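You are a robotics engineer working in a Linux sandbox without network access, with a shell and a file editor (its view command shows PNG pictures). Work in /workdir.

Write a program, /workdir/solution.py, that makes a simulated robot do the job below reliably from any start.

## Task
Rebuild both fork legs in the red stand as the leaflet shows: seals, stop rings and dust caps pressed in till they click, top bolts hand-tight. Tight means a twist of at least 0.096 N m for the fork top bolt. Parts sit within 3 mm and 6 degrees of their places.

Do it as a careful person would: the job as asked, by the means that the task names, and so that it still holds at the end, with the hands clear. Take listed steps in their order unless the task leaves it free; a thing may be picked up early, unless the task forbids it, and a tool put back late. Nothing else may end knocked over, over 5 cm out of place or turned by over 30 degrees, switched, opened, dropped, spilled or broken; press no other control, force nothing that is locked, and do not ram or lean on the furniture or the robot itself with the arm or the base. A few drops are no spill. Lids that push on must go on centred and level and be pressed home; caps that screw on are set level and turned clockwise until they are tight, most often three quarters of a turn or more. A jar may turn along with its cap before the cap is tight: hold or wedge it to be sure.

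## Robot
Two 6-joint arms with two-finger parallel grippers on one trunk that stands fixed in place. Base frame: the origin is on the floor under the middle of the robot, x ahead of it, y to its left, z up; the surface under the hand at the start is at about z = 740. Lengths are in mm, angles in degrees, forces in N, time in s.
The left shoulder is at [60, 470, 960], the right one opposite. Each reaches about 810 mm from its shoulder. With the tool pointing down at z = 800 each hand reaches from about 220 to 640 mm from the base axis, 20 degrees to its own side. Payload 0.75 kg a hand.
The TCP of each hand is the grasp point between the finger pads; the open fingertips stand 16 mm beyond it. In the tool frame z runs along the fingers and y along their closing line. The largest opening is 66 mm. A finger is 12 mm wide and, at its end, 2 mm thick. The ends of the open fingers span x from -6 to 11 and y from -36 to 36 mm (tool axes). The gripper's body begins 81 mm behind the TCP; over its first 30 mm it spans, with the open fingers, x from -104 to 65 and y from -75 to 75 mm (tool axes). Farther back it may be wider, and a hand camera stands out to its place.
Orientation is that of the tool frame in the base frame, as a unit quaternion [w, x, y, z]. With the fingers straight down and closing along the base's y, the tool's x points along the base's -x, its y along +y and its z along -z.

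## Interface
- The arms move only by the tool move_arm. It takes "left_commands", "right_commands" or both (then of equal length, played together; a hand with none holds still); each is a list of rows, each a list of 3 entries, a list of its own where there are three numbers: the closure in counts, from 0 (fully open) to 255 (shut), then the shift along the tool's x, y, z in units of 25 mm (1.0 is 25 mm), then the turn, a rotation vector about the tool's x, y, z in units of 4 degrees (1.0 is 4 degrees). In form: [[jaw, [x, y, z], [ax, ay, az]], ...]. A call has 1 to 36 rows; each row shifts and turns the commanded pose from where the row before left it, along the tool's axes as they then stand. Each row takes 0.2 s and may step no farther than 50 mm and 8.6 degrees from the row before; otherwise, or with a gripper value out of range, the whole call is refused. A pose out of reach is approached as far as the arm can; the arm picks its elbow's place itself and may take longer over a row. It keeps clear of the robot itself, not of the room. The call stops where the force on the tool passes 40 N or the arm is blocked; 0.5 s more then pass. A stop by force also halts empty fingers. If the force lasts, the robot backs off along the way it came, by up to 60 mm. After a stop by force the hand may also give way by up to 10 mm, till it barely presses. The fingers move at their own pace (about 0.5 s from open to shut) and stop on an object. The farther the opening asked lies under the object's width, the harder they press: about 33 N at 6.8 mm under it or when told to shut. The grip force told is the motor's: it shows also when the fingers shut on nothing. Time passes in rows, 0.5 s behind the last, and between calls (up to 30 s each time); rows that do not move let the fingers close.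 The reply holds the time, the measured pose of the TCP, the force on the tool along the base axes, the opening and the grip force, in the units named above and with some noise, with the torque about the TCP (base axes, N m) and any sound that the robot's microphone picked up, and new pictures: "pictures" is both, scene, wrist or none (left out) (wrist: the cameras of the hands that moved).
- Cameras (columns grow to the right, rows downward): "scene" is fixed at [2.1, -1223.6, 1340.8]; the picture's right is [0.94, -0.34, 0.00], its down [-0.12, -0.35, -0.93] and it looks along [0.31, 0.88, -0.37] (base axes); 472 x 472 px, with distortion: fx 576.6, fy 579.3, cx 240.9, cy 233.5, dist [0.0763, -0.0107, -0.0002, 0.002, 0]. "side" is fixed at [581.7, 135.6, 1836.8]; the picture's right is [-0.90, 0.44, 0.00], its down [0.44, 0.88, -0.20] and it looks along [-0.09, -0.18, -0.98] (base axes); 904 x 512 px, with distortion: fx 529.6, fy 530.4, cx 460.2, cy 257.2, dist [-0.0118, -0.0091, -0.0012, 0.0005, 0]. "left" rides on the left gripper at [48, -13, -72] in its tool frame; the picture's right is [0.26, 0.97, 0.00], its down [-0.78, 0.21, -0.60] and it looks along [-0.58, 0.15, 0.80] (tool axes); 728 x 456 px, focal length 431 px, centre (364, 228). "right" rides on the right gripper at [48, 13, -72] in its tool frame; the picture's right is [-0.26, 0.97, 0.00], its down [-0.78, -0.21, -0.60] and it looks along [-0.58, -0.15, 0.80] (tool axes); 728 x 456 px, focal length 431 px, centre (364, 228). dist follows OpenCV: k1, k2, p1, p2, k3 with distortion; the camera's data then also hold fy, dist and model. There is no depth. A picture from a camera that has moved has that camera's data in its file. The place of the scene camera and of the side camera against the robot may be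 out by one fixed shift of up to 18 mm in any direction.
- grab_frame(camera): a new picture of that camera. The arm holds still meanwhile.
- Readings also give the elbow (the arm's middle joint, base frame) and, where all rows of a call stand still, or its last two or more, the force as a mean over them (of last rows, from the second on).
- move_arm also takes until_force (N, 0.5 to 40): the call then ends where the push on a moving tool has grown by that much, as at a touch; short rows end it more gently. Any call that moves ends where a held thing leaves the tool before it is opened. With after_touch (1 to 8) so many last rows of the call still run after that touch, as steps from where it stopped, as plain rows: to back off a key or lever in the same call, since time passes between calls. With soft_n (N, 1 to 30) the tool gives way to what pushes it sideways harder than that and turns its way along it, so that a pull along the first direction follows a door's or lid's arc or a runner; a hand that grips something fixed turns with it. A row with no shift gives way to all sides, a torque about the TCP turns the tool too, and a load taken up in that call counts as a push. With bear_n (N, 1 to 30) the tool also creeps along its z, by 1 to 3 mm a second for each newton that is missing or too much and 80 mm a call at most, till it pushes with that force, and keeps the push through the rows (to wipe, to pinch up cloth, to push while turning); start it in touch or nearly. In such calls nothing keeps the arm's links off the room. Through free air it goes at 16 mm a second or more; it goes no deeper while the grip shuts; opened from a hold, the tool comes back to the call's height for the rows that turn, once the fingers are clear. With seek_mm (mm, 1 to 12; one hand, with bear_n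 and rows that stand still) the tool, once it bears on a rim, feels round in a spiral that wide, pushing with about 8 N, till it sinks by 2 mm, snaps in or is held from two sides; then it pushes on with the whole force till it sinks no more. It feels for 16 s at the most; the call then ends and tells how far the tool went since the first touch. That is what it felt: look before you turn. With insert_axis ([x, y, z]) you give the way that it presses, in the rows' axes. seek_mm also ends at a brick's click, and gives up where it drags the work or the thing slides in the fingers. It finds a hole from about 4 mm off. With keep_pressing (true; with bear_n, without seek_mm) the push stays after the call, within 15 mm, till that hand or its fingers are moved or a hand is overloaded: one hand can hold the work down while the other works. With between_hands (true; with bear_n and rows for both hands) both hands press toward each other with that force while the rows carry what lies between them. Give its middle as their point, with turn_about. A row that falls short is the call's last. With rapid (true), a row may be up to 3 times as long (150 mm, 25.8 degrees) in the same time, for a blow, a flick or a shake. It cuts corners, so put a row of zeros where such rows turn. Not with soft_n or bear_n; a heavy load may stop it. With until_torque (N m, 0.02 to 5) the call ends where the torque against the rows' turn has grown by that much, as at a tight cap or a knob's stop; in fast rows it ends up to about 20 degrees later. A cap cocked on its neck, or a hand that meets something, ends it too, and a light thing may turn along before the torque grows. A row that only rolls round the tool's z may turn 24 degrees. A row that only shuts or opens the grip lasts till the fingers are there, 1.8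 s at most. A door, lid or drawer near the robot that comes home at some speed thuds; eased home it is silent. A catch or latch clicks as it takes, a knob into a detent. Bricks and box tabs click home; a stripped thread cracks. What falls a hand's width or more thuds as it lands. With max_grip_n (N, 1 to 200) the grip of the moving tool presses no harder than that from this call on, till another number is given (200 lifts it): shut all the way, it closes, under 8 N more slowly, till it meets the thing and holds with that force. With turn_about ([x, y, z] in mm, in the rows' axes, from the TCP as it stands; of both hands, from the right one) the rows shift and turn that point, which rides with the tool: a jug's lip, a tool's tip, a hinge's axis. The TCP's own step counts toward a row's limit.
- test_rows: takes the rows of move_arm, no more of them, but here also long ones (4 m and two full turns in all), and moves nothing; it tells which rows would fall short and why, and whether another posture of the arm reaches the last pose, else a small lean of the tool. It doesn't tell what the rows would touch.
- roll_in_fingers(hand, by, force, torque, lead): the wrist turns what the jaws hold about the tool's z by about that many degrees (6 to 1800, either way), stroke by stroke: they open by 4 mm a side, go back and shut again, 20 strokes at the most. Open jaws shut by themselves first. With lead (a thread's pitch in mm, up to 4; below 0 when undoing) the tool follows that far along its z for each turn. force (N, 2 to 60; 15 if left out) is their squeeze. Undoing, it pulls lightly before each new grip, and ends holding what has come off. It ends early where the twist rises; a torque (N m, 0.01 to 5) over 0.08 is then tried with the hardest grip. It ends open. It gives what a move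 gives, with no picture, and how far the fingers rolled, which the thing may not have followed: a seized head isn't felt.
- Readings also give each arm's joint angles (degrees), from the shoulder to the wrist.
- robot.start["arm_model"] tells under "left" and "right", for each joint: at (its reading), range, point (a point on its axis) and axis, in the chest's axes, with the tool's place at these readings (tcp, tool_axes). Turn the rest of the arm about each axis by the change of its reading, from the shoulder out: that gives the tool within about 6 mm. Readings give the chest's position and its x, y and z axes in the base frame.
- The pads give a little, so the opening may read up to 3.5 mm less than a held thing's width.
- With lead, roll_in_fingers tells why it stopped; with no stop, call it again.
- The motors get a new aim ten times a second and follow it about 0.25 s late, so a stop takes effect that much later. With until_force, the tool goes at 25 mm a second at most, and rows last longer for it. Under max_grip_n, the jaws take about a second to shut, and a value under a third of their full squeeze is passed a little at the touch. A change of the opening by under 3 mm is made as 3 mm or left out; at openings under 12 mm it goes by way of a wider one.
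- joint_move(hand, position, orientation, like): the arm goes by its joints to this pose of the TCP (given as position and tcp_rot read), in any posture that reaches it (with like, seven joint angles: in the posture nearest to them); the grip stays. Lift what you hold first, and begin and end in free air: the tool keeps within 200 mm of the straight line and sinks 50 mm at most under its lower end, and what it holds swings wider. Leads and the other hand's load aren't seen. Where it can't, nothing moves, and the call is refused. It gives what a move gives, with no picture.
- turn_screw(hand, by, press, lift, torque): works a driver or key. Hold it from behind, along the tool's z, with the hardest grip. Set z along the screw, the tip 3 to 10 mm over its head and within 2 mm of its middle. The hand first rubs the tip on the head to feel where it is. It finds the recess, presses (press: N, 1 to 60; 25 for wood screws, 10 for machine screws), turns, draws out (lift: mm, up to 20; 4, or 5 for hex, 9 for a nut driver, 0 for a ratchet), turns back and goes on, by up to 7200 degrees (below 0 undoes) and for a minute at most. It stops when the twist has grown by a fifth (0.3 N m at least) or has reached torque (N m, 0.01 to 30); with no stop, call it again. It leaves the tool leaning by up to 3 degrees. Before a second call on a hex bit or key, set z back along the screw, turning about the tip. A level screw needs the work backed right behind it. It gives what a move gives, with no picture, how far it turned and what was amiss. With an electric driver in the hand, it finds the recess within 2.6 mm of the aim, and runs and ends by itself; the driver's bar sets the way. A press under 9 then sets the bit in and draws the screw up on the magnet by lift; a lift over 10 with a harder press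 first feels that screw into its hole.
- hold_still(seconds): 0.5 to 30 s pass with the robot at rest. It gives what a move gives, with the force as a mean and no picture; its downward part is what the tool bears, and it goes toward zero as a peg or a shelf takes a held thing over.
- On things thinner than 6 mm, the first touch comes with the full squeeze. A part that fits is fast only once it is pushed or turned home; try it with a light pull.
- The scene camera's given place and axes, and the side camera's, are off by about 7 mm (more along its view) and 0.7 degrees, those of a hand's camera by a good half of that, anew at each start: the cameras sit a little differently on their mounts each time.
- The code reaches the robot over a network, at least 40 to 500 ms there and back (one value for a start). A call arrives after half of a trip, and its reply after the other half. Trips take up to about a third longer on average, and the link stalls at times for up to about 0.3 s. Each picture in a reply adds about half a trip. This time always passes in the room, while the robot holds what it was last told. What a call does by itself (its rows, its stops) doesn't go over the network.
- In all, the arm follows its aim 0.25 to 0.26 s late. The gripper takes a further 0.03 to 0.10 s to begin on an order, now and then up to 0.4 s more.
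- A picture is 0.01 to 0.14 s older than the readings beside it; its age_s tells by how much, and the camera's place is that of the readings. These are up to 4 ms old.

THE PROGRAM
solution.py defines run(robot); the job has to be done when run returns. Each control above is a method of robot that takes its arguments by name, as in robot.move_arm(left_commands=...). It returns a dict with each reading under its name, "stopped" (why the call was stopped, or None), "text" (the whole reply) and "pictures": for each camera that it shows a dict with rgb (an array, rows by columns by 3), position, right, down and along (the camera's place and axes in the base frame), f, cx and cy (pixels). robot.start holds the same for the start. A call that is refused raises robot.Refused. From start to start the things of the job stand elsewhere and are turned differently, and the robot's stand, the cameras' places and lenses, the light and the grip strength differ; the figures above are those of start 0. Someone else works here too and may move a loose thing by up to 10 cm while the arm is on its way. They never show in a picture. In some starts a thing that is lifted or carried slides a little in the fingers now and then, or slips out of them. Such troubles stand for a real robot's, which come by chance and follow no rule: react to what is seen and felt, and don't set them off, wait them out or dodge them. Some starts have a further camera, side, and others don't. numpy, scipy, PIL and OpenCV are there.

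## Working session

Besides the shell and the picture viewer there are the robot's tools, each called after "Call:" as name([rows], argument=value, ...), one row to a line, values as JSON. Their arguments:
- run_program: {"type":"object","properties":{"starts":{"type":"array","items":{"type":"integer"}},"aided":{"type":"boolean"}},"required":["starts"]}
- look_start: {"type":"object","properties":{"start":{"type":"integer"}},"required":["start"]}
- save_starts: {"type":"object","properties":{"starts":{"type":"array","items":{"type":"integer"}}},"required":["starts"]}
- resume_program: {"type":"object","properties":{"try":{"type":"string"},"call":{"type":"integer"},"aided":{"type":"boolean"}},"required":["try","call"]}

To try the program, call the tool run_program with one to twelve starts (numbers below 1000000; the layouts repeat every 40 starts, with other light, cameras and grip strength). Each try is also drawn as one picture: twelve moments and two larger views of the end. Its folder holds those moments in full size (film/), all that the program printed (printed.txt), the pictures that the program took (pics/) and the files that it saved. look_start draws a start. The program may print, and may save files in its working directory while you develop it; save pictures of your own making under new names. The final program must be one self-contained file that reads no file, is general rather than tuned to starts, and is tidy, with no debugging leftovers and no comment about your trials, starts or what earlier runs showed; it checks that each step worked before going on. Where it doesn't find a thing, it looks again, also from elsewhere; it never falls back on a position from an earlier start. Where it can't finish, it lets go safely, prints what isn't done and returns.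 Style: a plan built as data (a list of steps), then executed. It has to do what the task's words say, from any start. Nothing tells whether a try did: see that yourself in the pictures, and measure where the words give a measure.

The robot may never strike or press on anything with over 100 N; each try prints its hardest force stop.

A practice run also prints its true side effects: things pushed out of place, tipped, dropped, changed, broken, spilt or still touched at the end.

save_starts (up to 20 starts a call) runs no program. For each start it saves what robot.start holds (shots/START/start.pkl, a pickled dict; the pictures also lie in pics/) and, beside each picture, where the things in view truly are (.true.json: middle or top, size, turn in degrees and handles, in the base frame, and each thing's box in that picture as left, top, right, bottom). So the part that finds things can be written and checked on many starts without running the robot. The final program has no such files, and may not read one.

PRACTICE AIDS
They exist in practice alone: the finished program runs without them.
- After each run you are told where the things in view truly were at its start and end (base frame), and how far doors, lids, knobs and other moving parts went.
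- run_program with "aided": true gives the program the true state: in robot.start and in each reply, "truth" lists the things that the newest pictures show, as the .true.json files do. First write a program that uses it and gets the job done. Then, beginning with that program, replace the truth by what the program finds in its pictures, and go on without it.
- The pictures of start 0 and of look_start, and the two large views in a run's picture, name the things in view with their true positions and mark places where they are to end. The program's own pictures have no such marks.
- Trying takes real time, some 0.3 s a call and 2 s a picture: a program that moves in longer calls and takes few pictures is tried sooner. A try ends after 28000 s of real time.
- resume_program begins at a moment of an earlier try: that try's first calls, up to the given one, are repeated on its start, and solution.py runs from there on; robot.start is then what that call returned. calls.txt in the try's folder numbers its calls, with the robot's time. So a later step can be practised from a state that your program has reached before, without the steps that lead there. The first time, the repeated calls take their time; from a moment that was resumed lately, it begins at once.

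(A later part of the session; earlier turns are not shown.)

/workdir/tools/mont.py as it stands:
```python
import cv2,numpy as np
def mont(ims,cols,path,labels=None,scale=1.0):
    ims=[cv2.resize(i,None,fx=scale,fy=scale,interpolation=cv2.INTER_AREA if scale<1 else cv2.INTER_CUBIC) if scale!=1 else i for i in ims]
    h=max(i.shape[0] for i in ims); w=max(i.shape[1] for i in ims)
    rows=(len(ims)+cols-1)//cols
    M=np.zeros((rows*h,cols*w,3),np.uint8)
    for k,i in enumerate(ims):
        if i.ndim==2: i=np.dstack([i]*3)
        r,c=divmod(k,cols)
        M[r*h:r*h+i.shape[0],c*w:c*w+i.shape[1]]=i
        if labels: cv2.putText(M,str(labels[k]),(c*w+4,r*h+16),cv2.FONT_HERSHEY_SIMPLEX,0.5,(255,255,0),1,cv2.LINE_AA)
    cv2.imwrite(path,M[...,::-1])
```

```bash
cd /workdir; cat src/78_screwing.py src/80_plan.py exp/devlog.py tools/build.py
```

```text
# ---------------------------------------------------------------------------------------------------- screwing

BOLT_SEATED, BOLT_PITCH = 1067.5, 1.0
HAND_TIGHT = 0.15
HEADINGS = np.arange(-180, 180, 3)


def heading_of(pose):
    return np.degrees(np.arctan2(pose[1, 2], pose[0, 2]))


def longest_run(good):
    """First and last index of the longest unbroken run of true values."""
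    edges = np.flatnonzero(np.diff(np.r_[0, good, 0])).reshape(-1, 2)
    return (0, -1) if not len(edges) else tuple(edges[np.diff(edges)[:, 0].argmax()] - [0, 1])


class Mechanic(Fitter):
    """Screws the top bolt in by strokes of the whole arm round the bolt, while the other hand holds the tube."""

    def swing(self, arm, poses):
        """Turns the gripped bolt through the poses. Tells whether the twist has stopped it."""
        stopped = arm.follow(arm.joints_for(poses), touching=True, until_torque=HAND_TIGHT)
        if stopped and "torque" not in stopped:
            raise Trouble("the %s arm was stopped: %s" % (arm.hand, stopped))
        return bool(stopped)

    def start_thread(self, arm):
        """Gives the bolt its first turn before the fingers leave it, so that the thread takes it level."""
        bolt = self.over(arm, -7.5) @ arm.held.pose
        poses = turned_about(bolt, -np.arange(0, 61, 5)) @ inverse(arm.held.pose)
        q = arm.joints_for(poses)
        free = np.isfinite(pose_costs(arm, [shifted(poses, Z * 8)], arm.gap, fingers=-3)) & (arm.apart(q, arm.other.q) > 12)
        count = np.argmin(np.r_[free & (np.abs(np.diff(q, axis=0, prepend=q[:1])).max(1) < 25), False])
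        if count > 1:
            self.swing(arm, poses[:count])

    def plan_strokes(self, arm):
        """The helper's pose on the tube, and the grasp and the range of headings for the strokes."""
        helper, leg = arm.other, LEG[arm.hand]
        ways = list(itertools.product(range(54, 91, 6), (0, 180), (992, 1004, 1016)))
        grasps = np.array([grasp(tilt, roll, height, 7) for tilt, roll, height in ways])
        holds = (turned_about(frame(leg), HEADINGS[::2])[None] @ grasps[:, None]).reshape(-1, 4, 4)
        hold_costs = pose_costs(helper, [holds, self.before(holds)], 46, fingers=0)
        ways = list(itertools.product(range(55, 80, 6), (0, 180)))
        grasps = np.array([grasp(tilt, roll, 3, 1) for tilt, roll in ways])
        poses = turned_about(frame(leg + Z * 1070), HEADINGS)[None] @ grasps[:, None]
        q = arm.joints_for(poses)
        reachable = pose_costs(arm, [poses], 32, [(arm.hand, "tube")]) < 16
        reachable &= np.abs(np.gradient(q, axis=1)).max(-1) < 12
        best = (np.inf,)
        for k in np.argsort(hold_costs)[:min(40, np.isfinite(hold_costs).sum())]:
            good = reachable.copy()
            good[good] = arm.apart(q[good], helper.joints_for(holds[k])) > 12
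            for (tilt, roll), way, row in zip(ways, grasps, good):
                first, last = longest_run(row)
                span = min(3 * (last - first), 120)
                cost = hold_costs[k] + (tilt - 55) / 8 + 3 * (roll == 180) + 4 * (span < 108) + max(60 - span, 0)
                if cost < best[0] and span >= 30:
                    middle = (HEADINGS[first] + HEADINGS[last]) / 2
                    span = span if span >= 108 else min(span, 60)
                    best = (cost, holds[k], way, middle + span / 2, middle - span / 2)
        if np.isinf(best[0]):
            raise Trouble("the hands find no way to hold the tube and turn the bolt")
        return best[1:]

    @staticmethod
    def before(poses):
        return shifted(poses, -50 * unit(poses[..., :3, 2] * [1, 1, 0]))

    def hold_tube(self, helper, hold):
        self.unanchor(helper)
        helper.jaw = jaw_for(46)
        helper.travel(helper.joints_for(self.before(hold)))
        anchor(self.look(helper)[0], SHAPES["capped leg"], frame(LEG[helper.other.hand]))
        helper.glide(hold)
        helper.settle(hold, PINCH[:3, 3], 0.8, 2.0, 2.0, 5)
        helper.set_gap(0, 2, max_grip_n=200)
        if abs(helper.gap - 25.3) > 3:
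            raise Trouble("the %s hand has not got hold of the tube" % helper.hand)

    def measure_bolt(self, arm, bolt):
        """The bolt's pose on the tube, from a fresh look."""
        views, mouth = self.look(arm), mouth_of(arm.hand, "bolt")
        anchor(views[0], *mouth, [(SHAPES["bolt"], bolt)])
        fits = [fit_body(views, SHAPES["bolt"], start, [0.5, 0.5, 1.2, 0.3, 0.3, 14], others=[mouth])
                for start in turned_about(bolt, (0, 30))]
        pose, share, _ = max(fits, key=lambda fit: fit[1])
        if share < 0.35:
            raise Trouble("the bolt is not seen on the tube")
        pose = fit_together(views, mouth, SHAPES["bolt"], pose, [0.3, 0.3, 0.7, 0.2, 0.2, 4], frame(pose[:3, 3]))
        return frame(LEG[arm.hand] + Z * pose[2, 3], about(2, np.degrees(np.arctan2(pose[1, 0], pose[0, 0]))))

    def screw_tight(self, hand, kind):
        arm, helper = self.arms[hand], self.arms[hand].other
        hold, way, high, low = self.plan_strokes(arm)
        flats = 60 * max(1, round((high - low) / 60))
        lead, pinch = min(flats - (high - low), 12), carry(inverse(way), Z * 7)

        def around(headings, height):
            return turned_about(frame(LEG[hand] + Z * height), headings) @ way

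        self.park(arm)
        self.hold_tube(helper, hold)
        bolt = frame(LEG[hand] + Z * SEATS[kind].height)
        arm.jaw = jaw_for(33)
        arm.travel(arm.joints_for(around(high, bolt[2, 3] + 24)))
        bolt = self.measure_bolt(arm, bolt)
        arm.glide(around(high, bolt[2, 3] + 1), 5)
        stops, past_seat, turned = 0, 0.0, 0.0
        while stops < 2 and past_seat < 240:
            if turned > 2800:
                raise Trouble("the bolt does not go down")
            bolt = self.measure_bolt(arm, bolt)
            height, seated = bolt[2, 3], bolt[2, 3] < BOLT_SEATED + 0.45
            start = min(high, high + lead - (high + lead + 8 - np.degrees(np.arctan2(bolt[1, 0], bolt[0, 0]))) % 60 + 8)
            start = max(start, low + 12)
            arm.glide(around(start, height + 0.5))
            arm.settle(around(start, height + 0.3), pinch, 0.9, 1.0, 2.5, 3)
            arm.set_gap(0, 2, max_grip_n=200)
            if not 16.5 < arm.gap < 23.5:
                raise Trouble("the fingers have missed the bolt's head")
            tight = self.swing(arm, around(np.linspace(start, low, int((start - low) / (3 if seated else 7)) + 2)[1:], height - 1))
            end = heading_of(arm.pose)
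            stops, past_seat, turned = (stops + tight) * seated, (past_seat + start - end) * seated, turned + max(start - end, 30)
            bolt = frame(LEG[hand] + Z * height, about(2, end))
            arm.set_gap(33, 1)
            arm.follow(arm.joints_for(around(np.linspace(end, high, int(abs(high - end) / 7) + 3)[1:], height + 1)))
        self.pressed.add((hand, kind))
        arm.glide(shifted(arm.pose, Z * 28), 7)
        self.park(arm)
        helper.set_gap(46, 2)
        helper.glide(self.before(helper.pose), 10, touching=True)
# ---------------------------------------------------------------------------------------------------- the plan

@dataclass(frozen=True)
class Step:
    leg: str
    kind: str
    actions: tuple
    words: str


LEAFLET = (
    ("washer", (Mechanic.put_in,), "washer into the mouth"),
    ("seal", (Mechanic.put_in, Mechanic.drive_home), "oil seal pressed till it clicks"),
    ("ring", (Mechanic.put_in, Mechanic.drive_home), "stop ring pressed till it clicks"),
    ("tube", (Mechanic.put_in,), "tube in, gold end down"),
    ("cap", (Mechanic.put_in, Mechanic.press_cap), "dust cap over the tube and pressed home"),
    ("damper", (Mechanic.put_in,), "damper into the tube, head up"),
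    ("spring", (Mechanic.put_in,), "spring into the tube"),
    ("spacer", (Mechanic.put_in,), "spacer onto the spring"),
    ("bolt", (Mechanic.put_in, Mechanic.screw_tight), "top bolt hand-tight"),
)
TRIES = 6


def make_plan(mechanic):
    """Both legs in the leaflet's order, first the one that lies farther from the arm that helps with it."""
    legs = sorted(HANDS, key=lambda hand: -norm((LEG[hand] - mechanic.arms[hand].other.base)[:2]))
    return [Step(leg, *entry) for leg in legs for entry in LEAFLET]


def recover(mechanic):
    """Brings both hands into free air after a trouble, and finds what has been lost."""
    for arm in mechanic.arms.values():
        arm.claims = []
        if arm.held:
            tip = carry(arm.pose, mechanic.tip(arm))
            top = SHAPES[SEATS[arm.held.kind].mouth].top if norm((tip - LEG[arm.hand])[:2]) < 15 else 0
            arm.glide(shifted(arm.pose, Z * max(25, top + 22 - tip[2])), 6, touching=True)
        elif arm.clearance(arm.q)[0] < TRAVEL_ROOM:
            arm.set_gap(min(FULL_GAP, max(arm.gap + 8, 34)), 2)
            arm.clear_off()
    for arm in mechanic.arms.values():
        part, arm.lost = arm.lost, None
        if part:
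            mechanic.search(part.kind, part.place)


def attempt(mechanic, step):
    """Carries a step out, and tries again after a trouble. Tells whether it is done."""
    for count in range(TRIES):
        try:
            if count:
                recover(mechanic)
            for action in step.actions:
                action(mechanic, step.leg, step.kind)
            return True
        except Trouble as trouble:
            print("%s leg, %s: %s" % (step.leg, step.words, trouble))
    return False


def run(robot):
    mechanic = Mechanic(robot)
    mechanic.take_stock()
    undone = []
    for step in make_plan(mechanic):
        if any(other.leg == step.leg for other in undone) or not attempt(mechanic, step):
            undone.append(step)
    for arm in mechanic.arms.values():
        mechanic.park(arm)
    for step in undone:
        print("not done: %s leg, %s" % (step.leg, step.words))


# ---- dev wrapper: logging, checkpoints, resume
import pickle,time,os,functools,traceback,copy,io
np.set_printoptions(precision=2,suppress=True,linewidth=200)
LOG=open('log.txt','w'); STATE=dict(n=0,t=0,views=0,depth=0,truth=None); RECORD=open('record.pkl','wb'); T0=time.time()
def log(*a): print('%4d %6.0f'%(STATE['n'],STATE['t']),'  '*STATE['depth'],*a,file=LOG,flush=True)
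class Spy:
    def __init__(s,robot): s.robot=robot; s.start=robot.start; s.Refused=robot.Refused
    def move_arm(s,**kw):
        r=s.robot.move_arm(**kw); STATE['n']+=1; STATE['t']=r['time_s']
        if r.get('truth'): STATE['truth']=r['truth']['things'] if isinstance(r['truth'],dict) else r['truth']
        extra=[l for l in r['text'].split('\n') if not l.startswith(('left_','right_','time_s','chest','left joints','right joints','truth'))]
        if extra: log('!!',' | '.join(extra)[:200])
        return r
def brief(x):
    if isinstance(x,Arm): return x.hand
    if isinstance(x,View): return 'v%d'%x.id
    if isinstance(x,Part): return '%s@%s'%(x.kind,brief(x.pose))
    if isinstance(x,Shape): return next((k for k,v in SHAPES.items() if v is x),'shape')
    if isinstance(x,Pick): return 'cost %.1f gap %.0f'%(x.cost,x.gap)+('' if x.grasp is None else ' tilt %.0f roll %d'%(angle_between(x.grasp[:3,2],-Z),180*(x.grasp[2,0]>0)))
    if isinstance(x,np.ndarray):
        if x.shape==(4,4): return '%s^%s'%(x[:3,3].round(1).tolist(),(x[:3,2]*57.3).round(1).tolist())
        return str(x.round(1).tolist()) if x.size<7 else '..'
    if isinstance(x,(float,np.floating)): return '%.2f'%x
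    if isinstance(x,(list,tuple)): return '('+' '.join(brief(y) for y in x)+')' if len(x)<5 else '..'
    return str(x)[:24]
def truth_of(kind,place):
    T=[(np.array(t['centre'])-STATE.get('kit',0),t) for t in STATE['truth'] or [] if kind in t['name'].split()]
    if not T: return ''
    c,t=min(T,key=lambda t:norm(t[0]-place)); return 'TRUE %s tilt %s yaw %s'%(c.tolist(),t['tilt'],t['yaw']) if norm(c-place)<40 else 'TRUE far'
def arm_state(a):
    s='| q %s gap %.1f F %s'%(a.q.round().astype(int).tolist(),a.gap,np.round(a.reply[a.hand+'_contact_force']).astype(int).tolist())
    if a.held: p=a.pose@a.held.pose; s+=' held %s'%brief(p)
    return s
def wrap(owner,name,args=slice(1,None),enter=False,after=None):
    f=owner[name] if isinstance(owner,dict) else getattr(owner,name)
    @functools.wraps(f)
    def g(*a,**k):
        if STATE.get('quiet'): return f(*a,**k)
        head=name+' '+' '.join(brief(x) for x in a[args]); n=STATE['n']
        if enter: log('>',head)
        STATE['depth']+=enter
        try: r=f(*a,**k)
        finally: STATE['depth']-=enter
        if not enter or r is not None or after: log('<' if enter else '',name if enter else head,'->',brief(r),after(a,r,n) if after else '')
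        return r
    owner.__setitem__(name,g) if isinstance(owner,dict) else setattr(owner,name,g)
_init=View.__init__
def init(s,arm,p):
    _init(s,arm,p); s.id=STATE['views']; STATE['views']+=1
    pickle.dump(dict(id=s.id,n=STATE['n'],hand=arm.hand,q=s.q,gap=s.gap,other_q=s.other_q,other_gap=s.other_gap,camera=s.camera,mount=getattr(arm,'mount'),other_tool=arm.other.pose,
        held=arm.held and (arm.held.kind,arm.held.pose.copy()),truth=STATE['truth'],kit=STATE.get('kit'),png=cv2.imencode('.webp',s.rgb,[cv2.IMWRITE_WEBP_QUALITY,97])[1]),RECORD); RECORD.flush()
View.__init__=init
G=globals()
wrap(Arm,'travel',slice(0,1),after=lambda a,r,n:arm_state(a[0])+' miss %s'%(a[0].q-a[1]).round(1).tolist())
wrap(Arm,'glide',slice(0,1),after=lambda a,r,n:'miss %s '%brief(a[0].pose[:3,3]-a[1][:3,3])+arm_state(a[0]))
wrap(Arm,'settle',slice(0,1),after=lambda a,r,n:'%d calls, miss %s'%(STATE['n']-n,brief(carry(a[0].pose,a[2])-carry(a[1],a[2]))))
wrap(Arm,'set_gap',slice(0,2),after=lambda a,r,n:'gap %.1f force %.1f'%(a[0].gap,a[0].reply[a[0].hand+'_grasp_force']))
_fit=fit_body
def fit_body(views,shape,pose,*a,**k):
    r=_fit(views,shape,pose,*a,**k)
    if not STATE.get('quiet'): log('   fit',brief(views),brief(shape),'moved',brief(r[0][:3,3]-pose[:3,3]),'turn %.1f'%norm(turn_vector(r[0][:3,:3]@pose[:3,:3].T)),'share %.2f'%r[1],r[2])
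    return r
wrap(G,'refit',slice(0,2),after=lambda a,r,n:truth_of(a[1],r[0].place))
wrap(G,'plan_pick',slice(0,2))
_spot=spot
def spot(views,kind,*a):
    STATE['quiet']=True
    try: r=_spot(views,kind,*a)
    finally: STATE['quiet']=False
    log('spot',kind,len(views),[brief(x) for x in r if x[1]>.4]); return r
def held_truth(a,r,n):
    arm=a[1][0] if isinstance(a[1],list) else a[1]
    if not arm.held: return ''
    p=arm.pose@arm.held.pose; return 'held %s tip %s %s bases %s'%(brief(p),brief(carry(p,Z*arm.held.shape.bottom)),truth_of(arm.held.kind,p[:3,3]),[brief(x.base-SHOULDER[x.hand]-a[0].calibrations[x.hand].x[6:9]) for x in (arm,arm.other)])
wrap(Mechanic,'gauge',slice(1,2),True,held_truth); wrap(Mechanic,'find_in_hand',slice(1,2),False,held_truth)
for name in 'search take set_down bring_over centre lead_in inspect press start_thread hold_tube'.split(): wrap(Mechanic,name,slice(1,3),True)
for name in 'lower shows_in_place plan_strokes'.split(): wrap(Mechanic,name,slice(1,3))
wrap(Mechanic,'measure_bolt',slice(1,2),after=lambda a,r,n:'yaw %.0f '%np.degrees(np.arctan2(r[1,0],r[0,0]))+truth_of('bolt',r[:3,3]))
wrap(Mechanic,'swing',slice(1,2),after=lambda a,r,n:'heading %.0f gap %.1f tq %s helper gap %.1f'%(heading_of(a[1].pose),a[1].gap,a[1].reply[a[1].hand+'_torque'],a[1].other.gap))
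wrap(G,'recover',slice(0,0),True)
_print=print
def print(*a,**k):
    _print(*a,**k)
    if 'file' not in k: log('PRINT',*a)
class Saver(pickle.Pickler):
    def persistent_id(s,o):
        if isinstance(o,Spy): return 'robot'
        if isinstance(o,type) and o.__name__ in G and G[o.__name__] is o and o.__module__==Arm.__module__: return 'class '+o.__name__
        if isinstance(o,View): return 'none'
def checkpoint(m,index):
    for a in m.arms.values(): a.reply={k:v for k,v in a.reply.items() if k!='pictures'}
    Saver(open('state%d.pkl'%index,'wb')).dump((m,STATE)); log('CHECKPOINT',index,'call',STATE['n'],'real %.0f cpu %.0f'%(time.time()-T0,time.process_time()))
_attempt=attempt; _make_plan=make_plan; _Mechanic=Mechanic
class Finished(BaseException): pass
def attempt(m,step):
    index=STATE['plan'].index((step.leg,step.kind))
    if index<FIRST: return True
    checkpoint(m,index)
    if index>LAST: raise Finished
    log('STEP',index,step.leg,step.kind); return _attempt(m,step)
def make_plan(m):
    plan=_make_plan(m); STATE['plan']=[(s.leg,s.kind) for s in plan]
    for h,c in m.calibrations.items(): log('calibration',h,c.x)
    log('parts',*[brief(p) for p in m.room.parts if p.kind not in HOLDERS],{k:m.missing(k) for k in STOCK if m.missing(k)}); return plan
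_run=run
def run(robot):
    spy=Spy(robot)
    if robot.start.get('truth'):
        T=robot.start['truth']; T=T['things'] if isinstance(T,dict) else T
        for t in T:
            if t['name']=='chrome fork tube' and t['centre'][2]<775 and not RESUME: STATE['kit']=np.array(t['centre'])-[564,225 if t['centre'][1]>0 else -225,768]
    if RESUME:
        class Loader(pickle.Unpickler):
            def persistent_load(s,i): return spy if i=='robot' else None if i=='none' else G[i[6:]]
        m,st=Loader(open('/workdir/runs/%s/state%d.pkl'%(RESUME,FIRST),'rb')).load(); STATE.update(st)
        for c in m.calibrations.values(): c.views=[]
        _Mechanic.take_stock=lambda s:None; G['Mechanic']=lambda r:m
    try: _run(spy)
    except Finished: pass
    except BaseException: log(traceback.format_exc()); raise
    log('END real %.0f cpu %.0f'%(time.time()-T0,time.process_time()))
import glob,sys
def source(upto='99'): return '\n\n'.join(open(f).read() for f in sorted(glob.glob('/workdir/src/*.py')) if f.split('/')[-1][:2]<=upto)
if __name__=='__main__':
    a=sys.argv[1:]
    if a and a[0]=='dev':   # dev [last] [run first]
        text=source()+'\nLAST=%s; RESUME=%r; FIRST=%s\n'%(a[1] if len(a)>1 else 99,a[2] if len(a)>2 else None,a[3] if len(a)>3 else 0)+open('/workdir/exp/devlog.py').read()
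    elif a: text=source('79')+'\n\n'+'\n\n'.join(open(f).read() for f in a)
    else: text=source()
    compile(text,'solution','exec'); open('/workdir/solution.py','w').write(text)
```

```bash
cd /workdir; grep -v '    fit ' runs/041_start0/log.txt | cut -c1-230 | sed -n '1,2000p' | grep -n -E 'STEP|PRINT|!!|CHECKPOINT|END|calibration|parts' | cut -c1-260
```

```text
57:  63    230  calibration left [ 0.29 -0.06  0.01 -0.83 -0.66 -1.86 -2.29  0.38 -0.3   1.95 -0.89 -2.71  0.51  0.23  0.45]
58:  63    230  calibration right [ 0.19 -0.23  0.22 -1.03 -2.12  1.64 -7.01  1.3  -0.86 -1.13  1.53  3.04 -0.22 -0.18  0.3 ]
59:  63    230  parts driver@[335.0, 0.0, 779.0]^[0.0, 0.0, 57.3] bolt@[440.0, -202.1, 762.1]^[-1.1, 0.5, 57.3] spacer@[389.2, -430.0, 752.6]^[0.1, -0.2, 57.3] cap@[305.2, -439.0, 748.5]^[-0.2, 0.3, 57.3] spacer@[312.2, 63.0, 761.1]^
60:  63    230  CHECKPOINT 0 call 63 real 213 cpu 40
61:  63    230  STEP 0 left washer
101:  86    324  CHECKPOINT 1 call 86 real 291 cpu 45
102:  86    324  STEP 1 left seal
122: 102    376  PRINT left leg, oil seal pressed till it clicks: the seal is no longer in the left hand
282: 263    792  PRINT left leg, oil seal pressed till it clicks: the driver does not go into its mouth
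327: 308    891    !! stops so far: 1, the hardest at 40 N | stopped in row 2 (left hand): the force on the tool passed its limit at 40 N (the readings are from after the stop); the commanded pose is now the measured one
328: 309    895  !! stops so far: 1, the hardest at 40 N
330: 310    900  !! stops so far: 1, the hardest at 40 N
333: 311    904    !! stops so far: 1, the hardest at 40 N
335: 312    905    !! stops so far: 1, the hardest at 40 N
337: 313    909    !! stops so far: 1, the hardest at 40 N
339: 314    911    !! stops so far: 1, the hardest at 40 N
340: 315    913    !! stops so far: 1, the hardest at 40 N
341: 316    915    !! stops so far: 1, the hardest at 40 N
342: 317    917    !! stops so far: 1, the hardest at 40 N
344: 318    919    !! stops so far: 1, the hardest at 40 N
346: 319    921    !! stops so far: 1, the hardest at 40 N
348: 320    924    !! stops so far: 1, the hardest at 40 N
350: 321    925    !! stops so far: 1, the hardest at 40 N
352: 321    925  PRINT left leg, oil seal pressed till it clicks: the seal does not click
354: 322    927    !! stops so far: 1, the hardest at 40 N
356: 323    930    !! stops so far: 1, the hardest at 40 N
360: 324    933    !! stops so far: 1, the hardest at 40 N
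362: 325    934    !! stops so far: 1, the hardest at 40 N
364: 326    938    !! stops so far: 1, the hardest at 40 N
366: 327    939    !! stops so far: 1, the hardest at 40 N
368: 328    942    !! stops so far: 1, the hardest at 40 N
370: 329    944    !! stops so far: 1, the hardest at 40 N
372: 330    946    !! stops so far: 1, the hardest at 40 N
374: 331    949    !! stops so far: 1, the hardest at 40 N
376: 332    950    !! stops so far: 1, the hardest at 40 N
381: 333    955      !! stops so far: 1, the hardest at 40 N
383: 334    960      !! stops so far: 1, the hardest at 40 N
387: 335    962      !! stops so far: 1, the hardest at 40 N
390: 336    966    !! stops so far: 1, the hardest at 40 N
393: 337    967      !! stops so far: 1, the hardest at 40 N
397: 338    970      !! stops so far: 1, the hardest at 40 N
398: 339    972      !! stops so far: 1, the hardest at 40 N
399: 340    974      !! stops so far: 1, the hardest at 40 N
400: 341    976      !! stops so far: 1, the hardest at 40 N
401: 342    978      !! stops so far: 1, the hardest at 40 N
402: 343    980      !! stops so far: 1, the hardest at 40 N
403: 344    981      !! stops so far: 1, the hardest at 40 N
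404: 345    983      !! stops so far: 1, the hardest at 40 N
405: 346    985      !! stops so far: 1, the hardest at 40 N
406: 347    987      !! stops so far: 1, the hardest at 40 N
409: 348    988        !! stops so far: 1, the hardest at 40 N
412: 349    992    !! stops so far: 1, the hardest at 40 N
416: 350    994  !! stops so far: 1, the hardest at 40 N
419: 351    996    !! stops so far: 1, the hardest at 40 N
420: 352    997    !! stops so far: 1, the hardest at 40 N
421: 353    998    !! stops so far: 1, the hardest at 40 N
422: 354   1000    !! stops so far: 1, the hardest at 40 N
423: 355   1001    !! stops so far: 1, the hardest at 40 N
424: 356   1003    !! stops so far: 1, the hardest at 40 N
425: 357   1004    !! heard: snap | stops so far: 1, the hardest at 40 N
426: 358   1006    !! stops so far: 1, the hardest at 40 N
427: 359   1009  !! stops so far: 1, the hardest at 40 N
429: 360   1014  !! stops so far: 1, the hardest at 40 N
432: 361   1019    !! stops so far: 1, the hardest at 40 N
434: 362   1020    !! stops so far: 1, the hardest at 40 N
436: 363   1024    !! stops so far: 1, the hardest at 40 N
438: 364   1026    !! stops so far: 1, the hardest at 40 N
440: 365   1028    !! stops so far: 1, the hardest at 40 N
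442: 366   1030    !! stops so far: 1, the hardest at 40 N
444: 367   1032    !! stops so far: 1, the hardest at 40 N
446: 368   1034    !! stops so far: 1, the hardest at 40 N
448: 368   1034  CHECKPOINT 2 call 368 real 1171 cpu 92
449: 368   1034  STEP 2 left ring
452: 369   1043    !! stops so far: 1, the hardest at 40 N
453: 370   1045    !! stops so far: 1, the hardest at 40 N
455: 371   1046    !! stops so far: 1, the hardest at 40 N
457: 372   1049    !! stops so far: 1, the hardest at 40 N
459: 373   1050    !! stops so far: 1, the hardest at 40 N
461: 374   1053    !! stops so far: 1, the hardest at 40 N
463: 375   1055    !! stops so far: 1, the hardest at 40 N
464: 376   1057    !! stops so far: 1, the hardest at 40 N
465: 377   1059    !! stops so far: 1, the hardest at 40 N
466: 378   1061    !! stops so far: 1, the hardest at 40 N
468: 379   1064    !! stops so far: 1, the hardest at 40 N
470: 380   1067    !! stops so far: 1, the hardest at 40 N
472: 381   1068    !! stops so far: 1, the hardest at 40 N
477: 382   1077      !! stops so far: 1, the hardest at 40 N
478: 383   1080      !! stops so far: 1, the hardest at 40 N
480: 384   1086      !! stops so far: 1, the hardest at 40 N
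484: 385   1087      !! stops so far: 1, the hardest at 40 N
487: 386   1091    !! stops so far: 1, the hardest at 40 N
490: 387   1092      !! stops so far: 1, the hardest at 40 N
494: 388   1095      !! stops so far: 1, the hardest at 40 N
495: 389   1097      !! stops so far: 1, the hardest at 40 N
496: 390   1099      !! stops so far: 1, the hardest at 40 N
497: 391   1101      !! stops so far: 1, the hardest at 40 N
498: 392   1103      !! stops so far: 1, the hardest at 40 N
499: 393   1105      !! stops so far: 1, the hardest at 40 N
500: 394   1107      !! stops so far: 1, the hardest at 40 N
501: 395   1109      !! stops so far: 1, the hardest at 40 N
502: 396   1111      !! stops so far: 1, the hardest at 40 N
503: 397   1113      !! stops so far: 1, the hardest at 40 N
506: 398   1114        !! stops so far: 1, the hardest at 40 N
510: 399   1117  !! stops so far: 1, the hardest at 40 N
512: 400   1120  !! stops so far: 1, the hardest at 40 N
515: 401   1122    !! stops so far: 1, the hardest at 40 N
517: 402   1124    !! stops so far: 1, the hardest at 40 N
523: 403   1130    !! stops so far: 1, the hardest at 40 N
526: 404   1135    !! stops so far: 1, the hardest at 40 N
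528: 405   1136    !! stops so far: 1, the hardest at 40 N
530: 406   1139    !! stops so far: 1, the hardest at 40 N
532: 407   1140    !! stops so far: 1, the hardest at 40 N
534: 408   1144    !! stops so far: 1, the hardest at 40 N
536: 409   1146    !! stops so far: 1, the hardest at 40 N
537: 410   1148    !! stops so far: 1, the hardest at 40 N
538: 411   1150    !! stops so far: 1, the hardest at 40 N
540: 412   1152    !! stops so far: 1, the hardest at 40 N
542: 413   1155    !! stops so far: 1, the hardest at 40 N
544: 414   1156    !! stops so far: 1, the hardest at 40 N
549: 415   1161      !! stops so far: 1, the hardest at 40 N
551: 416   1166      !! stops so far: 1, the hardest at 40 N
555: 417   1167      !! stops so far: 1, the hardest at 40 N
558: 418   1171    !! stops so far: 1, the hardest at 40 N
561: 419   1172      !! stops so far: 1, the hardest at 40 N
565: 420   1176      !! stops so far: 1, the hardest at 40 N
566: 421   1178      !! stops so far: 1, the hardest at 40 N
567: 422   1180      !! stops so far: 1, the hardest at 40 N
568: 423   1181      !! stops so far: 1, the hardest at 40 N
569: 424   1184      !! stops so far: 1, the hardest at 40 N
570: 425   1186      !! stops so far: 1, the hardest at 40 N
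573: 426   1187        !! stops so far: 1, the hardest at 40 N
576: 427   1190    !! stops so far: 1, the hardest at 40 N
580: 428   1193  !! stops so far: 1, the hardest at 40 N
583: 429   1194    !! stops so far: 1, the hardest at 40 N
584: 430   1196    !! stops so far: 1, the hardest at 40 N
585: 431   1197    !! stops so far: 1, the hardest at 40 N
586: 432   1198    !! stops so far: 1, the hardest at 40 N
587: 433   1200    !! heard: snap | stops so far: 1, the hardest at 40 N
588: 434   1201    !! stops so far: 1, the hardest at 40 N
589: 435   1204  !! stops so far: 1, the hardest at 40 N
591: 436   1210  !! stops so far: 1, the hardest at 40 N
594: 437   1214    !! stops so far: 1, the hardest at 40 N
596: 438   1216    !! stops so far: 1, the hardest at 40 N
598: 439   1220    !! stops so far: 1, the hardest at 40 N
600: 440   1221    !! stops so far: 1, the hardest at 40 N
601: 441   1224    !! stops so far: 1, the hardest at 40 N
603: 442   1226    !! stops so far: 1, the hardest at 40 N
605: 443   1227    !! stops so far: 1, the hardest at 40 N
607: 444   1230    !! stops so far: 1, the hardest at 40 N
609: 445   1232    !! stops so far: 1, the hardest at 40 N
611: 445   1232  CHECKPOINT 3 call 445 real 1439 cpu 102
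612: 445   1232  STEP 3 left tube
615: 446   1242    !! stops so far: 1, the hardest at 40 N
617: 447   1243    !! stops so far: 1, the hardest at 40 N
619: 448   1246    !! stops so far: 1, the hardest at 40 N
621: 449   1247    !! stops so far: 1, the hardest at 40 N
623: 450   1250    !! stops so far: 1, the hardest at 40 N
625: 451   1252    !! stops so far: 1, the hardest at 40 N
627: 452   1254    !! stops so far: 1, the hardest at 40 N
629: 453   1258    !! stops so far: 1, the hardest at 40 N
631: 454   1259    !! stops so far: 1, the hardest at 40 N
636: 455   1267      !! stops so far: 1, the hardest at 40 N
638: 456   1272      !! stops so far: 1, the hardest at 40 N
642: 457   1274      !! stops so far: 1, the hardest at 40 N
645: 458   1277    !! stops so far: 1, the hardest at 40 N
648: 459   1279      !! stops so far: 1, the hardest at 40 N
652: 460   1282      !! stops so far: 1, the hardest at 40 N
653: 461   1284      !! stops so far: 1, the hardest at 40 N
654: 462   1286      !! stops so far: 1, the hardest at 40 N
655: 463   1288      !! stops so far: 1, the hardest at 40 N
656: 464   1290      !! stops so far: 1, the hardest at 40 N
657: 465   1292      !! stops so far: 1, the hardest at 40 N
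658: 466   1294      !! stops so far: 1, the hardest at 40 N
661: 467   1295        !! stops so far: 1, the hardest at 40 N
664: 468   1300    !! stops so far: 1, the hardest at 40 N
667: 469   1304    !! stops so far: 1, the hardest at 40 N
670: 470   1309    !! stops so far: 1, the hardest at 40 N
674: 471   1311  !! stops so far: 1, the hardest at 40 N
676: 472   1314  !! stops so far: 1, the hardest at 40 N
679: 473   1317    !! stops so far: 1, the hardest at 40 N
681: 474   1318    !! stops so far: 1, the hardest at 40 N
685: 474   1318  CHECKPOINT 4 call 474 real 1531 cpu 108
686: 474   1318  STEP 4 left cap
688: 475   1324    !! stops so far: 1, the hardest at 40 N
691: 476   1331    !! stops so far: 1, the hardest at 40 N
693: 477   1332    !! stops so far: 1, the hardest at 40 N
695: 478   1335    !! stops so far: 1, the hardest at 40 N
697: 479   1336    !! stops so far: 1, the hardest at 40 N
699: 480   1340    !! stops so far: 1, the hardest at 40 N
701: 481   1342    !! stops so far: 1, the hardest at 40 N
702: 482   1344    !! stops so far: 1, the hardest at 40 N
703: 483   1346    !! stops so far: 1, the hardest at 40 N
705: 484   1348    !! stops so far: 1, the hardest at 40 N | stopped in row 3 (left hand): the held thing left the tool; the commanded pose is now the measured one
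707: 485   1351    !! stops so far: 1, the hardest at 40 N
709: 486   1352    !! stops so far: 1, the hardest at 40 N
710: 486   1352  PRINT left leg, dust cap over the tube and pressed home: the cap is no longer in the left hand
713: 487   1357      !! stops so far: 1, the hardest at 40 N
715: 488   1358      !! stops so far: 1, the hardest at 40 N
719: 489   1364    !! stops so far: 1, the hardest at 40 N
721: 490   1365    !! stops so far: 1, the hardest at 40 N
723: 491   1368    !! stops so far: 1, the hardest at 40 N
725: 492   1369    !! stops so far: 1, the hardest at 40 N
727: 493   1373    !! stops so far: 1, the hardest at 40 N
729: 494   1375    !! stops so far: 1, the hardest at 40 N
730: 495   1377    !! stops so far: 1, the hardest at 40 N
732: 496   1378    !! stops so far: 1, the hardest at 40 N
734: 497   1382    !! stops so far: 1, the hardest at 40 N
736: 498   1383    !! stops so far: 1, the hardest at 40 N
741: 499   1390      !! stops so far: 1, the hardest at 40 N
743: 500   1397      !! stops so far: 1, the hardest at 40 N
747: 501   1398      !! stops so far: 1, the hardest at 40 N
750: 502   1402    !! stops so far: 1, the hardest at 40 N
753: 503   1404      !! stops so far: 1, the hardest at 40 N
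757: 504   1407      !! stops so far: 1, the hardest at 40 N
758: 505   1409      !! stops so far: 1, the hardest at 40 N
759: 506   1411      !! stops so far: 1, the hardest at 40 N
760: 507   1413      !! stops so far: 1, the hardest at 40 N
761: 508   1415      !! stops so far: 1, the hardest at 40 N
762: 509   1417      !! stops so far: 1, the hardest at 40 N
763: 510   1419      !! stops so far: 1, the hardest at 40 N
764: 511   1421      !! stops so far: 1, the hardest at 40 N
765: 512   1423      !! stops so far: 1, the hardest at 40 N
766: 513   1425      !! stops so far: 1, the hardest at 40 N
769: 514   1426        !! stops so far: 1, the hardest at 40 N
772: 515   1429      !! stops so far: 1, the hardest at 40 N
773: 516   1431      !! stops so far: 1, the hardest at 40 N
774: 517   1433      !! stops so far: 1, the hardest at 40 N
775: 518   1435      !! stops so far: 1, the hardest at 40 N
776: 519   1437      !! stops so far: 1, the hardest at 40 N
777: 520   1439      !! stops so far: 1, the hardest at 40 N
778: 521   1441      !! stops so far: 1, the hardest at 40 N
779: 522   1443      !! stops so far: 1, the hardest at 40 N
780: 523   1445      !! stops so far: 1, the hardest at 40 N
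781: 524   1447      !! stops so far: 1, the hardest at 40 N
784: 525   1448        !! stops so far: 1, the hardest at 40 N
787: 526   1451      !! stops so far: 1, the hardest at 40 N
788: 527   1453      !! stops so far: 1, the hardest at 40 N
789: 528   1455      !! stops so far: 1, the hardest at 40 N
792: 529   1456        !! stops so far: 1, the hardest at 40 N
795: 530   1460      !! stops so far: 1, the hardest at 40 N
796: 531   1462      !! stops so far: 1, the hardest at 40 N
797: 532   1463      !! stops so far: 1, the hardest at 40 N
798: 533   1465      !! stops so far: 1, the hardest at 40 N
799: 534   1468      !! stops so far: 1, the hardest at 40 N
800: 535   1470      !! stops so far: 1, the hardest at 40 N
801: 536   1472      !! stops so far: 1, the hardest at 40 N
804: 537   1473        !! stops so far: 1, the hardest at 40 N
807: 538   1476      !! stops so far: 1, the hardest at 40 N
808: 539   1478      !! stops so far: 1, the hardest at 40 N
809: 540   1480      !! stops so far: 1, the hardest at 40 N
810: 541   1482      !! stops so far: 1, the hardest at 40 N
813: 542   1483        !! stops so far: 1, the hardest at 40 N
817: 543   1486  !! stops so far: 1, the hardest at 40 N
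819: 544   1489  !! stops so far: 1, the hardest at 40 N
822: 545   1493    !! stops so far: 1, the hardest at 40 N
824: 546   1495    !! stops so far: 1, the hardest at 40 N
829: 547   1502  !! stops so far: 1, the hardest at 40 N
831: 548   1511  !! stops so far: 1, the hardest at 40 N
832: 549   1515  !! stops so far: 1, the hardest at 40 N
834: 550   1516  !! stops so far: 1, the hardest at 40 N
835: 551   1520  !! stops so far: 1, the hardest at 40 N
837: 552   1521  !! stops so far: 1, the hardest at 40 N
838: 553   1524  !! stops so far: 1, the hardest at 40 N
840: 554   1525  !! stops so far: 1, the hardest at 40 N
842: 555   1527  !! stops so far: 1, the hardest at 40 N
843: 556   1529  !! stops so far: 1, the hardest at 40 N
844: 557   1531  !! stops so far: 1, the hardest at 40 N
846: 558   1534  !! stops so far: 1, the hardest at 40 N
849: 559   1535    !! stops so far: 1, the hardest at 40 N
850: 560   1537    !! stops so far: 1, the hardest at 40 N
851: 561   1538    !! stops so far: 1, the hardest at 40 N
852: 562   1539    !! stops so far: 1, the hardest at 40 N
853: 563   1541    !! stops so far: 1, the hardest at 40 N
854: 564   1542    !! stops so far: 1, the hardest at 40 N
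855: 565   1544    !! stops so far: 1, the hardest at 40 N
856: 566   1545    !! stops so far: 1, the hardest at 40 N
857: 567   1546    !! stops so far: 1, the hardest at 40 N
858: 568   1548    !! stops so far: 1, the hardest at 40 N
859: 569   1551  !! stops so far: 1, the hardest at 40 N
861: 570   1553  !! stops so far: 1, the hardest at 40 N
863: 571   1556  !! stops so far: 1, the hardest at 40 N
865: 571   1556  PRINT left leg, dust cap over the tube and pressed home: the dust cap does not click
867: 572   1558  !! stops so far: 1, the hardest at 40 N
869: 573   1559  !! stops so far: 1, the hardest at 40 N
870: 574   1563  !! stops so far: 1, the hardest at 40 N
872: 575   1564  !! stops so far: 1, the hardest at 40 N
873: 576   1567  !! stops so far: 1, the hardest at 40 N
875: 577   1568  !! stops so far: 1, the hardest at 40 N
877: 578   1570  !! stops so far: 1, the hardest at 40 N
878: 579   1572  !! stops so far: 1, the hardest at 40 N
879: 580   1574  !! stops so far: 1, the hardest at 40 N
881: 581   1577  !! stops so far: 1, the hardest at 40 N
884: 582   1578    !! stops so far: 1, the hardest at 40 N
885: 583   1580    !! stops so far: 1, the hardest at 40 N
886: 584   1581    !! stops so far: 1, the hardest at 40 N
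887: 585   1582    !! stops so far: 1, the hardest at 40 N
888: 586   1584    !! stops so far: 1, the hardest at 40 N
889: 587   1585    !! stops so far: 1, the hardest at 40 N
890: 588   1586    !! stops so far: 1, the hardest at 40 N
891: 589   1588    !! stops so far: 1, the hardest at 40 N
892: 590   1589    !! stops so far: 1, the hardest at 40 N
893: 591   1591    !! stops so far: 1, the hardest at 40 N
894: 592   1593  !! stops so far: 1, the hardest at 40 N
896: 593   1595  !! stops so far: 1, the hardest at 40 N
898: 594   1598  !! stops so far: 1, the hardest at 40 N
900: 594   1598  PRINT left leg, dust cap over the tube and pressed home: the dust cap does not click
902: 595   1601  !! stops so far: 1, the hardest at 40 N
904: 596   1602  !! stops so far: 1, the hardest at 40 N
905: 597   1606  !! stops so far: 1, the hardest at 40 N
907: 598   1607  !! stops so far: 1, the hardest at 40 N
908: 599   1609  !! stops so far: 1, the hardest at 40 N
910: 600   1611  !! stops so far: 1, the hardest at 40 N
912: 601   1613  !! stops so far: 1, the hardest at 40 N
913: 602   1615  !! stops so far: 1, the hardest at 40 N
914: 603   1617  !! stops so far: 1, the hardest at 40 N
915: 604   1619  !! stops so far: 1, the hardest at 40 N
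917: 605   1621  !! stops so far: 1, the hardest at 40 N
920: 606   1623    !! stops so far: 1, the hardest at 40 N
921: 607   1624    !! stops so far: 1, the hardest at 40 N
922: 608   1625    !! stops so far: 1, the hardest at 40 N
923: 609   1627    !! stops so far: 1, the hardest at 40 N
924: 610   1628    !! stops so far: 1, the hardest at 40 N
925: 611   1630    !! stops so far: 1, the hardest at 40 N
926: 612   1631    !! stops so far: 1, the hardest at 40 N
927: 613   1632    !! stops so far: 1, the hardest at 40 N
928: 614   1634    !! stops so far: 1, the hardest at 40 N
929: 615   1635    !! stops so far: 1, the hardest at 40 N
930: 616   1638  !! stops so far: 1, the hardest at 40 N
932: 617   1640  !! stops so far: 1, the hardest at 40 N
934: 618   1643  !! stops so far: 1, the hardest at 40 N
936: 618   1643  PRINT left leg, dust cap over the tube and pressed home: the dust cap does not click
938: 619   1645  !! stops so far: 1, the hardest at 40 N
940: 620   1646  !! stops so far: 1, the hardest at 40 N
941: 621   1650  !! stops so far: 1, the hardest at 40 N
943: 622   1651  !! stops so far: 1, the hardest at 40 N
944: 623   1654  !! stops so far: 1, the hardest at 40 N
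946: 624   1655  !! stops so far: 1, the hardest at 40 N
948: 625   1657  !! stops so far: 1, the hardest at 40 N
950: 626   1660  !! stops so far: 1, the hardest at 40 N
953: 627   1661    !! stops so far: 1, the hardest at 40 N
954: 628   1663    !! stops so far: 1, the hardest at 40 N
955: 629   1664    !! stops so far: 1, the hardest at 40 N
956: 630   1665    !! stops so far: 1, the hardest at 40 N
957: 631   1667    !! stops so far: 1, the hardest at 40 N
958: 632   1668    !! stops so far: 1, the hardest at 40 N
959: 633   1670    !! stops so far: 1, the hardest at 40 N
960: 634   1671    !! stops so far: 1, the hardest at 40 N
961: 635   1672    !! stops so far: 1, the hardest at 40 N
962: 636   1674    !! stops so far: 1, the hardest at 40 N
963: 637   1676  !! stops so far: 1, the hardest at 40 N
965: 638   1678  !! stops so far: 1, the hardest at 40 N
967: 639   1682  !! stops so far: 1, the hardest at 40 N
969: 639   1682  PRINT left leg, dust cap over the tube and pressed home: the dust cap does not click
971: 640   1684  !! stops so far: 1, the hardest at 40 N
973: 641   1685  !! stops so far: 1, the hardest at 40 N
974: 642   1689  !! stops so far: 1, the hardest at 40 N
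976: 643   1690  !! stops so far: 1, the hardest at 40 N
977: 644   1693  !! stops so far: 1, the hardest at 40 N
979: 645   1694  !! stops so far: 1, the hardest at 40 N
981: 646   1696  !! stops so far: 1, the hardest at 40 N
982: 647   1698  !! stops so far: 1, the hardest at 40 N
984: 648   1701  !! stops so far: 1, the hardest at 40 N
987: 649   1702    !! stops so far: 1, the hardest at 40 N
988: 650   1704    !! stops so far: 1, the hardest at 40 N
989: 651   1705    !! stops so far: 1, the hardest at 40 N
990: 652   1706    !! stops so far: 1, the hardest at 40 N
991: 653   1708    !! stops so far: 1, the hardest at 40 N
992: 654   1709    !! stops so far: 1, the hardest at 40 N
993: 655   1710    !! stops so far: 1, the hardest at 40 N
994: 656   1712    !! stops so far: 1, the hardest at 40 N
995: 657   1713    !! stops so far: 1, the hardest at 40 N
996: 658   1715    !! stops so far: 1, the hardest at 40 N
997: 659   1717  !! stops so far: 1, the hardest at 40 N
999: 660   1720  !! stops so far: 1, the hardest at 40 N
1001: 661   1723  !! stops so far: 1, the hardest at 40 N
1003: 661   1723  PRINT left leg, dust cap over the tube and pressed home: the dust cap does not click
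1004: 661   1723  CHECKPOINT 9 call 661 real 1971 cpu 123
1005: 661   1723  END real 1971 cpu 123
```

```bash
cd /workdir; ls tools exp; cat tools/dev.py
```

```text
exp:
devlog.py
e1.py
e10.py
e11.py
e12.py
e13.py
e14.py
e15.py
e16.py
e17.py
e18.py
e19.py
e2.py
e20.py
e21.py
e22.py
e3.py
e4.py
e5.py
e6.py
e7.py
e8.py
e9.py
h.py
s1.py

tools:
__pycache__
armfit.py
build.py
caltest.py
defl.py
defl2.py
defl3.py
dev.py
dryrun.py
fakebot.py
gauge.py
kin.py
kitfit.py
layouts.py
lib.py
meas.py
mont.py
ortho.py
reach.py
sfm.py
show.py
surveys.py
truths.py
import sys,pickle,time
import os; os.path.exists("/workdir/view/a.png") and os.remove("/workdir/view/a.png")
sys.path.insert(0,'/workdir/tools')
import build
exec(build.source(),globals())
from mont import mont
from scipy.optimize import least_squares
np.set_printoptions(precision=2,suppress=True,linewidth=170)
class FakeArm:
    def __init__(s,mount): s.mount=mount; s.other=s
    def pose_at(s,q): return q
def fake(rgb,cam,mount,gap,other=None,ogap=66):
    v=View.__new__(View); v.arm=FakeArm(mount); v.gap=gap; v.other_q=frame([0,0,3000]) if other is None else other; v.other_gap=ogap; v.rgb=rgb; v.focal=430.6
    v.middle=np.array([363.5,227.5]); v.image=cv2.GaussianBlur(np.sqrt(rgb.astype(np.float32)),(0,0),0.7); v.camera=cam; v.mask=None; v.paints=None; return v
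def shots(run):
    S=pickle.load(open(f'/workdir/runs/{run}/shots.pkl','rb')); V=[]
    for s in S:
        v=fake(s['rgb'],s['cam'],s['mount'],s['gap'],s.get('tool2'),s.get('gap2',66)); v.s=s; V.append(v)
    return V
def draw(v,bodies,scale=3,pad=25,extra=None,gamma=.75,size=None,others=()):
    P=[]
    for shape,pose in bodies:
        p,t=shape.edges(carry(inverse(pose),v.camera[:3,3])); p=carry(pose,p); P.append(p[v.shows(p,others)])
    if extra is not None: P.append(extra)
    uv=v.project(np.vstack(P))
    if not len(uv): return np.zeros((10,10,3),np.uint8)
    lo=np.maximum(uv.min(0)-pad,0).astype(int); hi=np.minimum(uv.max(0)+pad,[728,456]).astype(int)
    if size: scale=size/max(hi-lo)
    im=cv2.resize((255*(v.rgb[lo[1]:hi[1],lo[0]:hi[0]]/255.)**gamma).astype(np.uint8),None,fx=scale,fy=scale,interpolation=cv2.INTER_CUBIC)
    for u in (uv-lo+.5)*scale-.5: cv2.circle(im,tuple(np.rint(u*8).astype(int).tolist()),8,(255,0,255),-1,cv2.LINE_AA,3)
    return im
def radial(v,pose,z,r0,r1,others=()):
    rs=np.arange(r0,r1,.05); P=np.array([carry(pose,circle(r,z,180)) for r in rs]); ok=v.shows(P[-1],others)&v.shows(P[0],others)
    C=sample(v.image,v.project(P.reshape(-1,3)).reshape(len(rs),180,2))[:,ok]; g=np.median(norm(C[6:]-C[:-6]),1)
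    return [(round(float(rs[i+3]),2),round(float(g[i]),2)) for i in range(2,len(g)-2) if g[i]==g[max(0,i-6):i+7].max() and g[i]>.15]

def told_camera(picture):
    axes = np.c_[picture["right"], picture["down"], picture["along"]]
    return frame(picture["position"], Rotation.from_matrix(axes).as_matrix())
def overlay(v,P,scale=1,gamma=.8):
    im=cv2.resize((255*(v.rgb/255.)**gamma).astype(np.uint8),None,fx=scale,fy=scale,interpolation=cv2.INTER_CUBIC)
    for u in (v.project(P)+.5)*scale-.5: cv2.circle(im,tuple(np.rint(u*8).astype(int).tolist()),8,(255,0,255),-1,cv2.LINE_AA,3)
    return im
```

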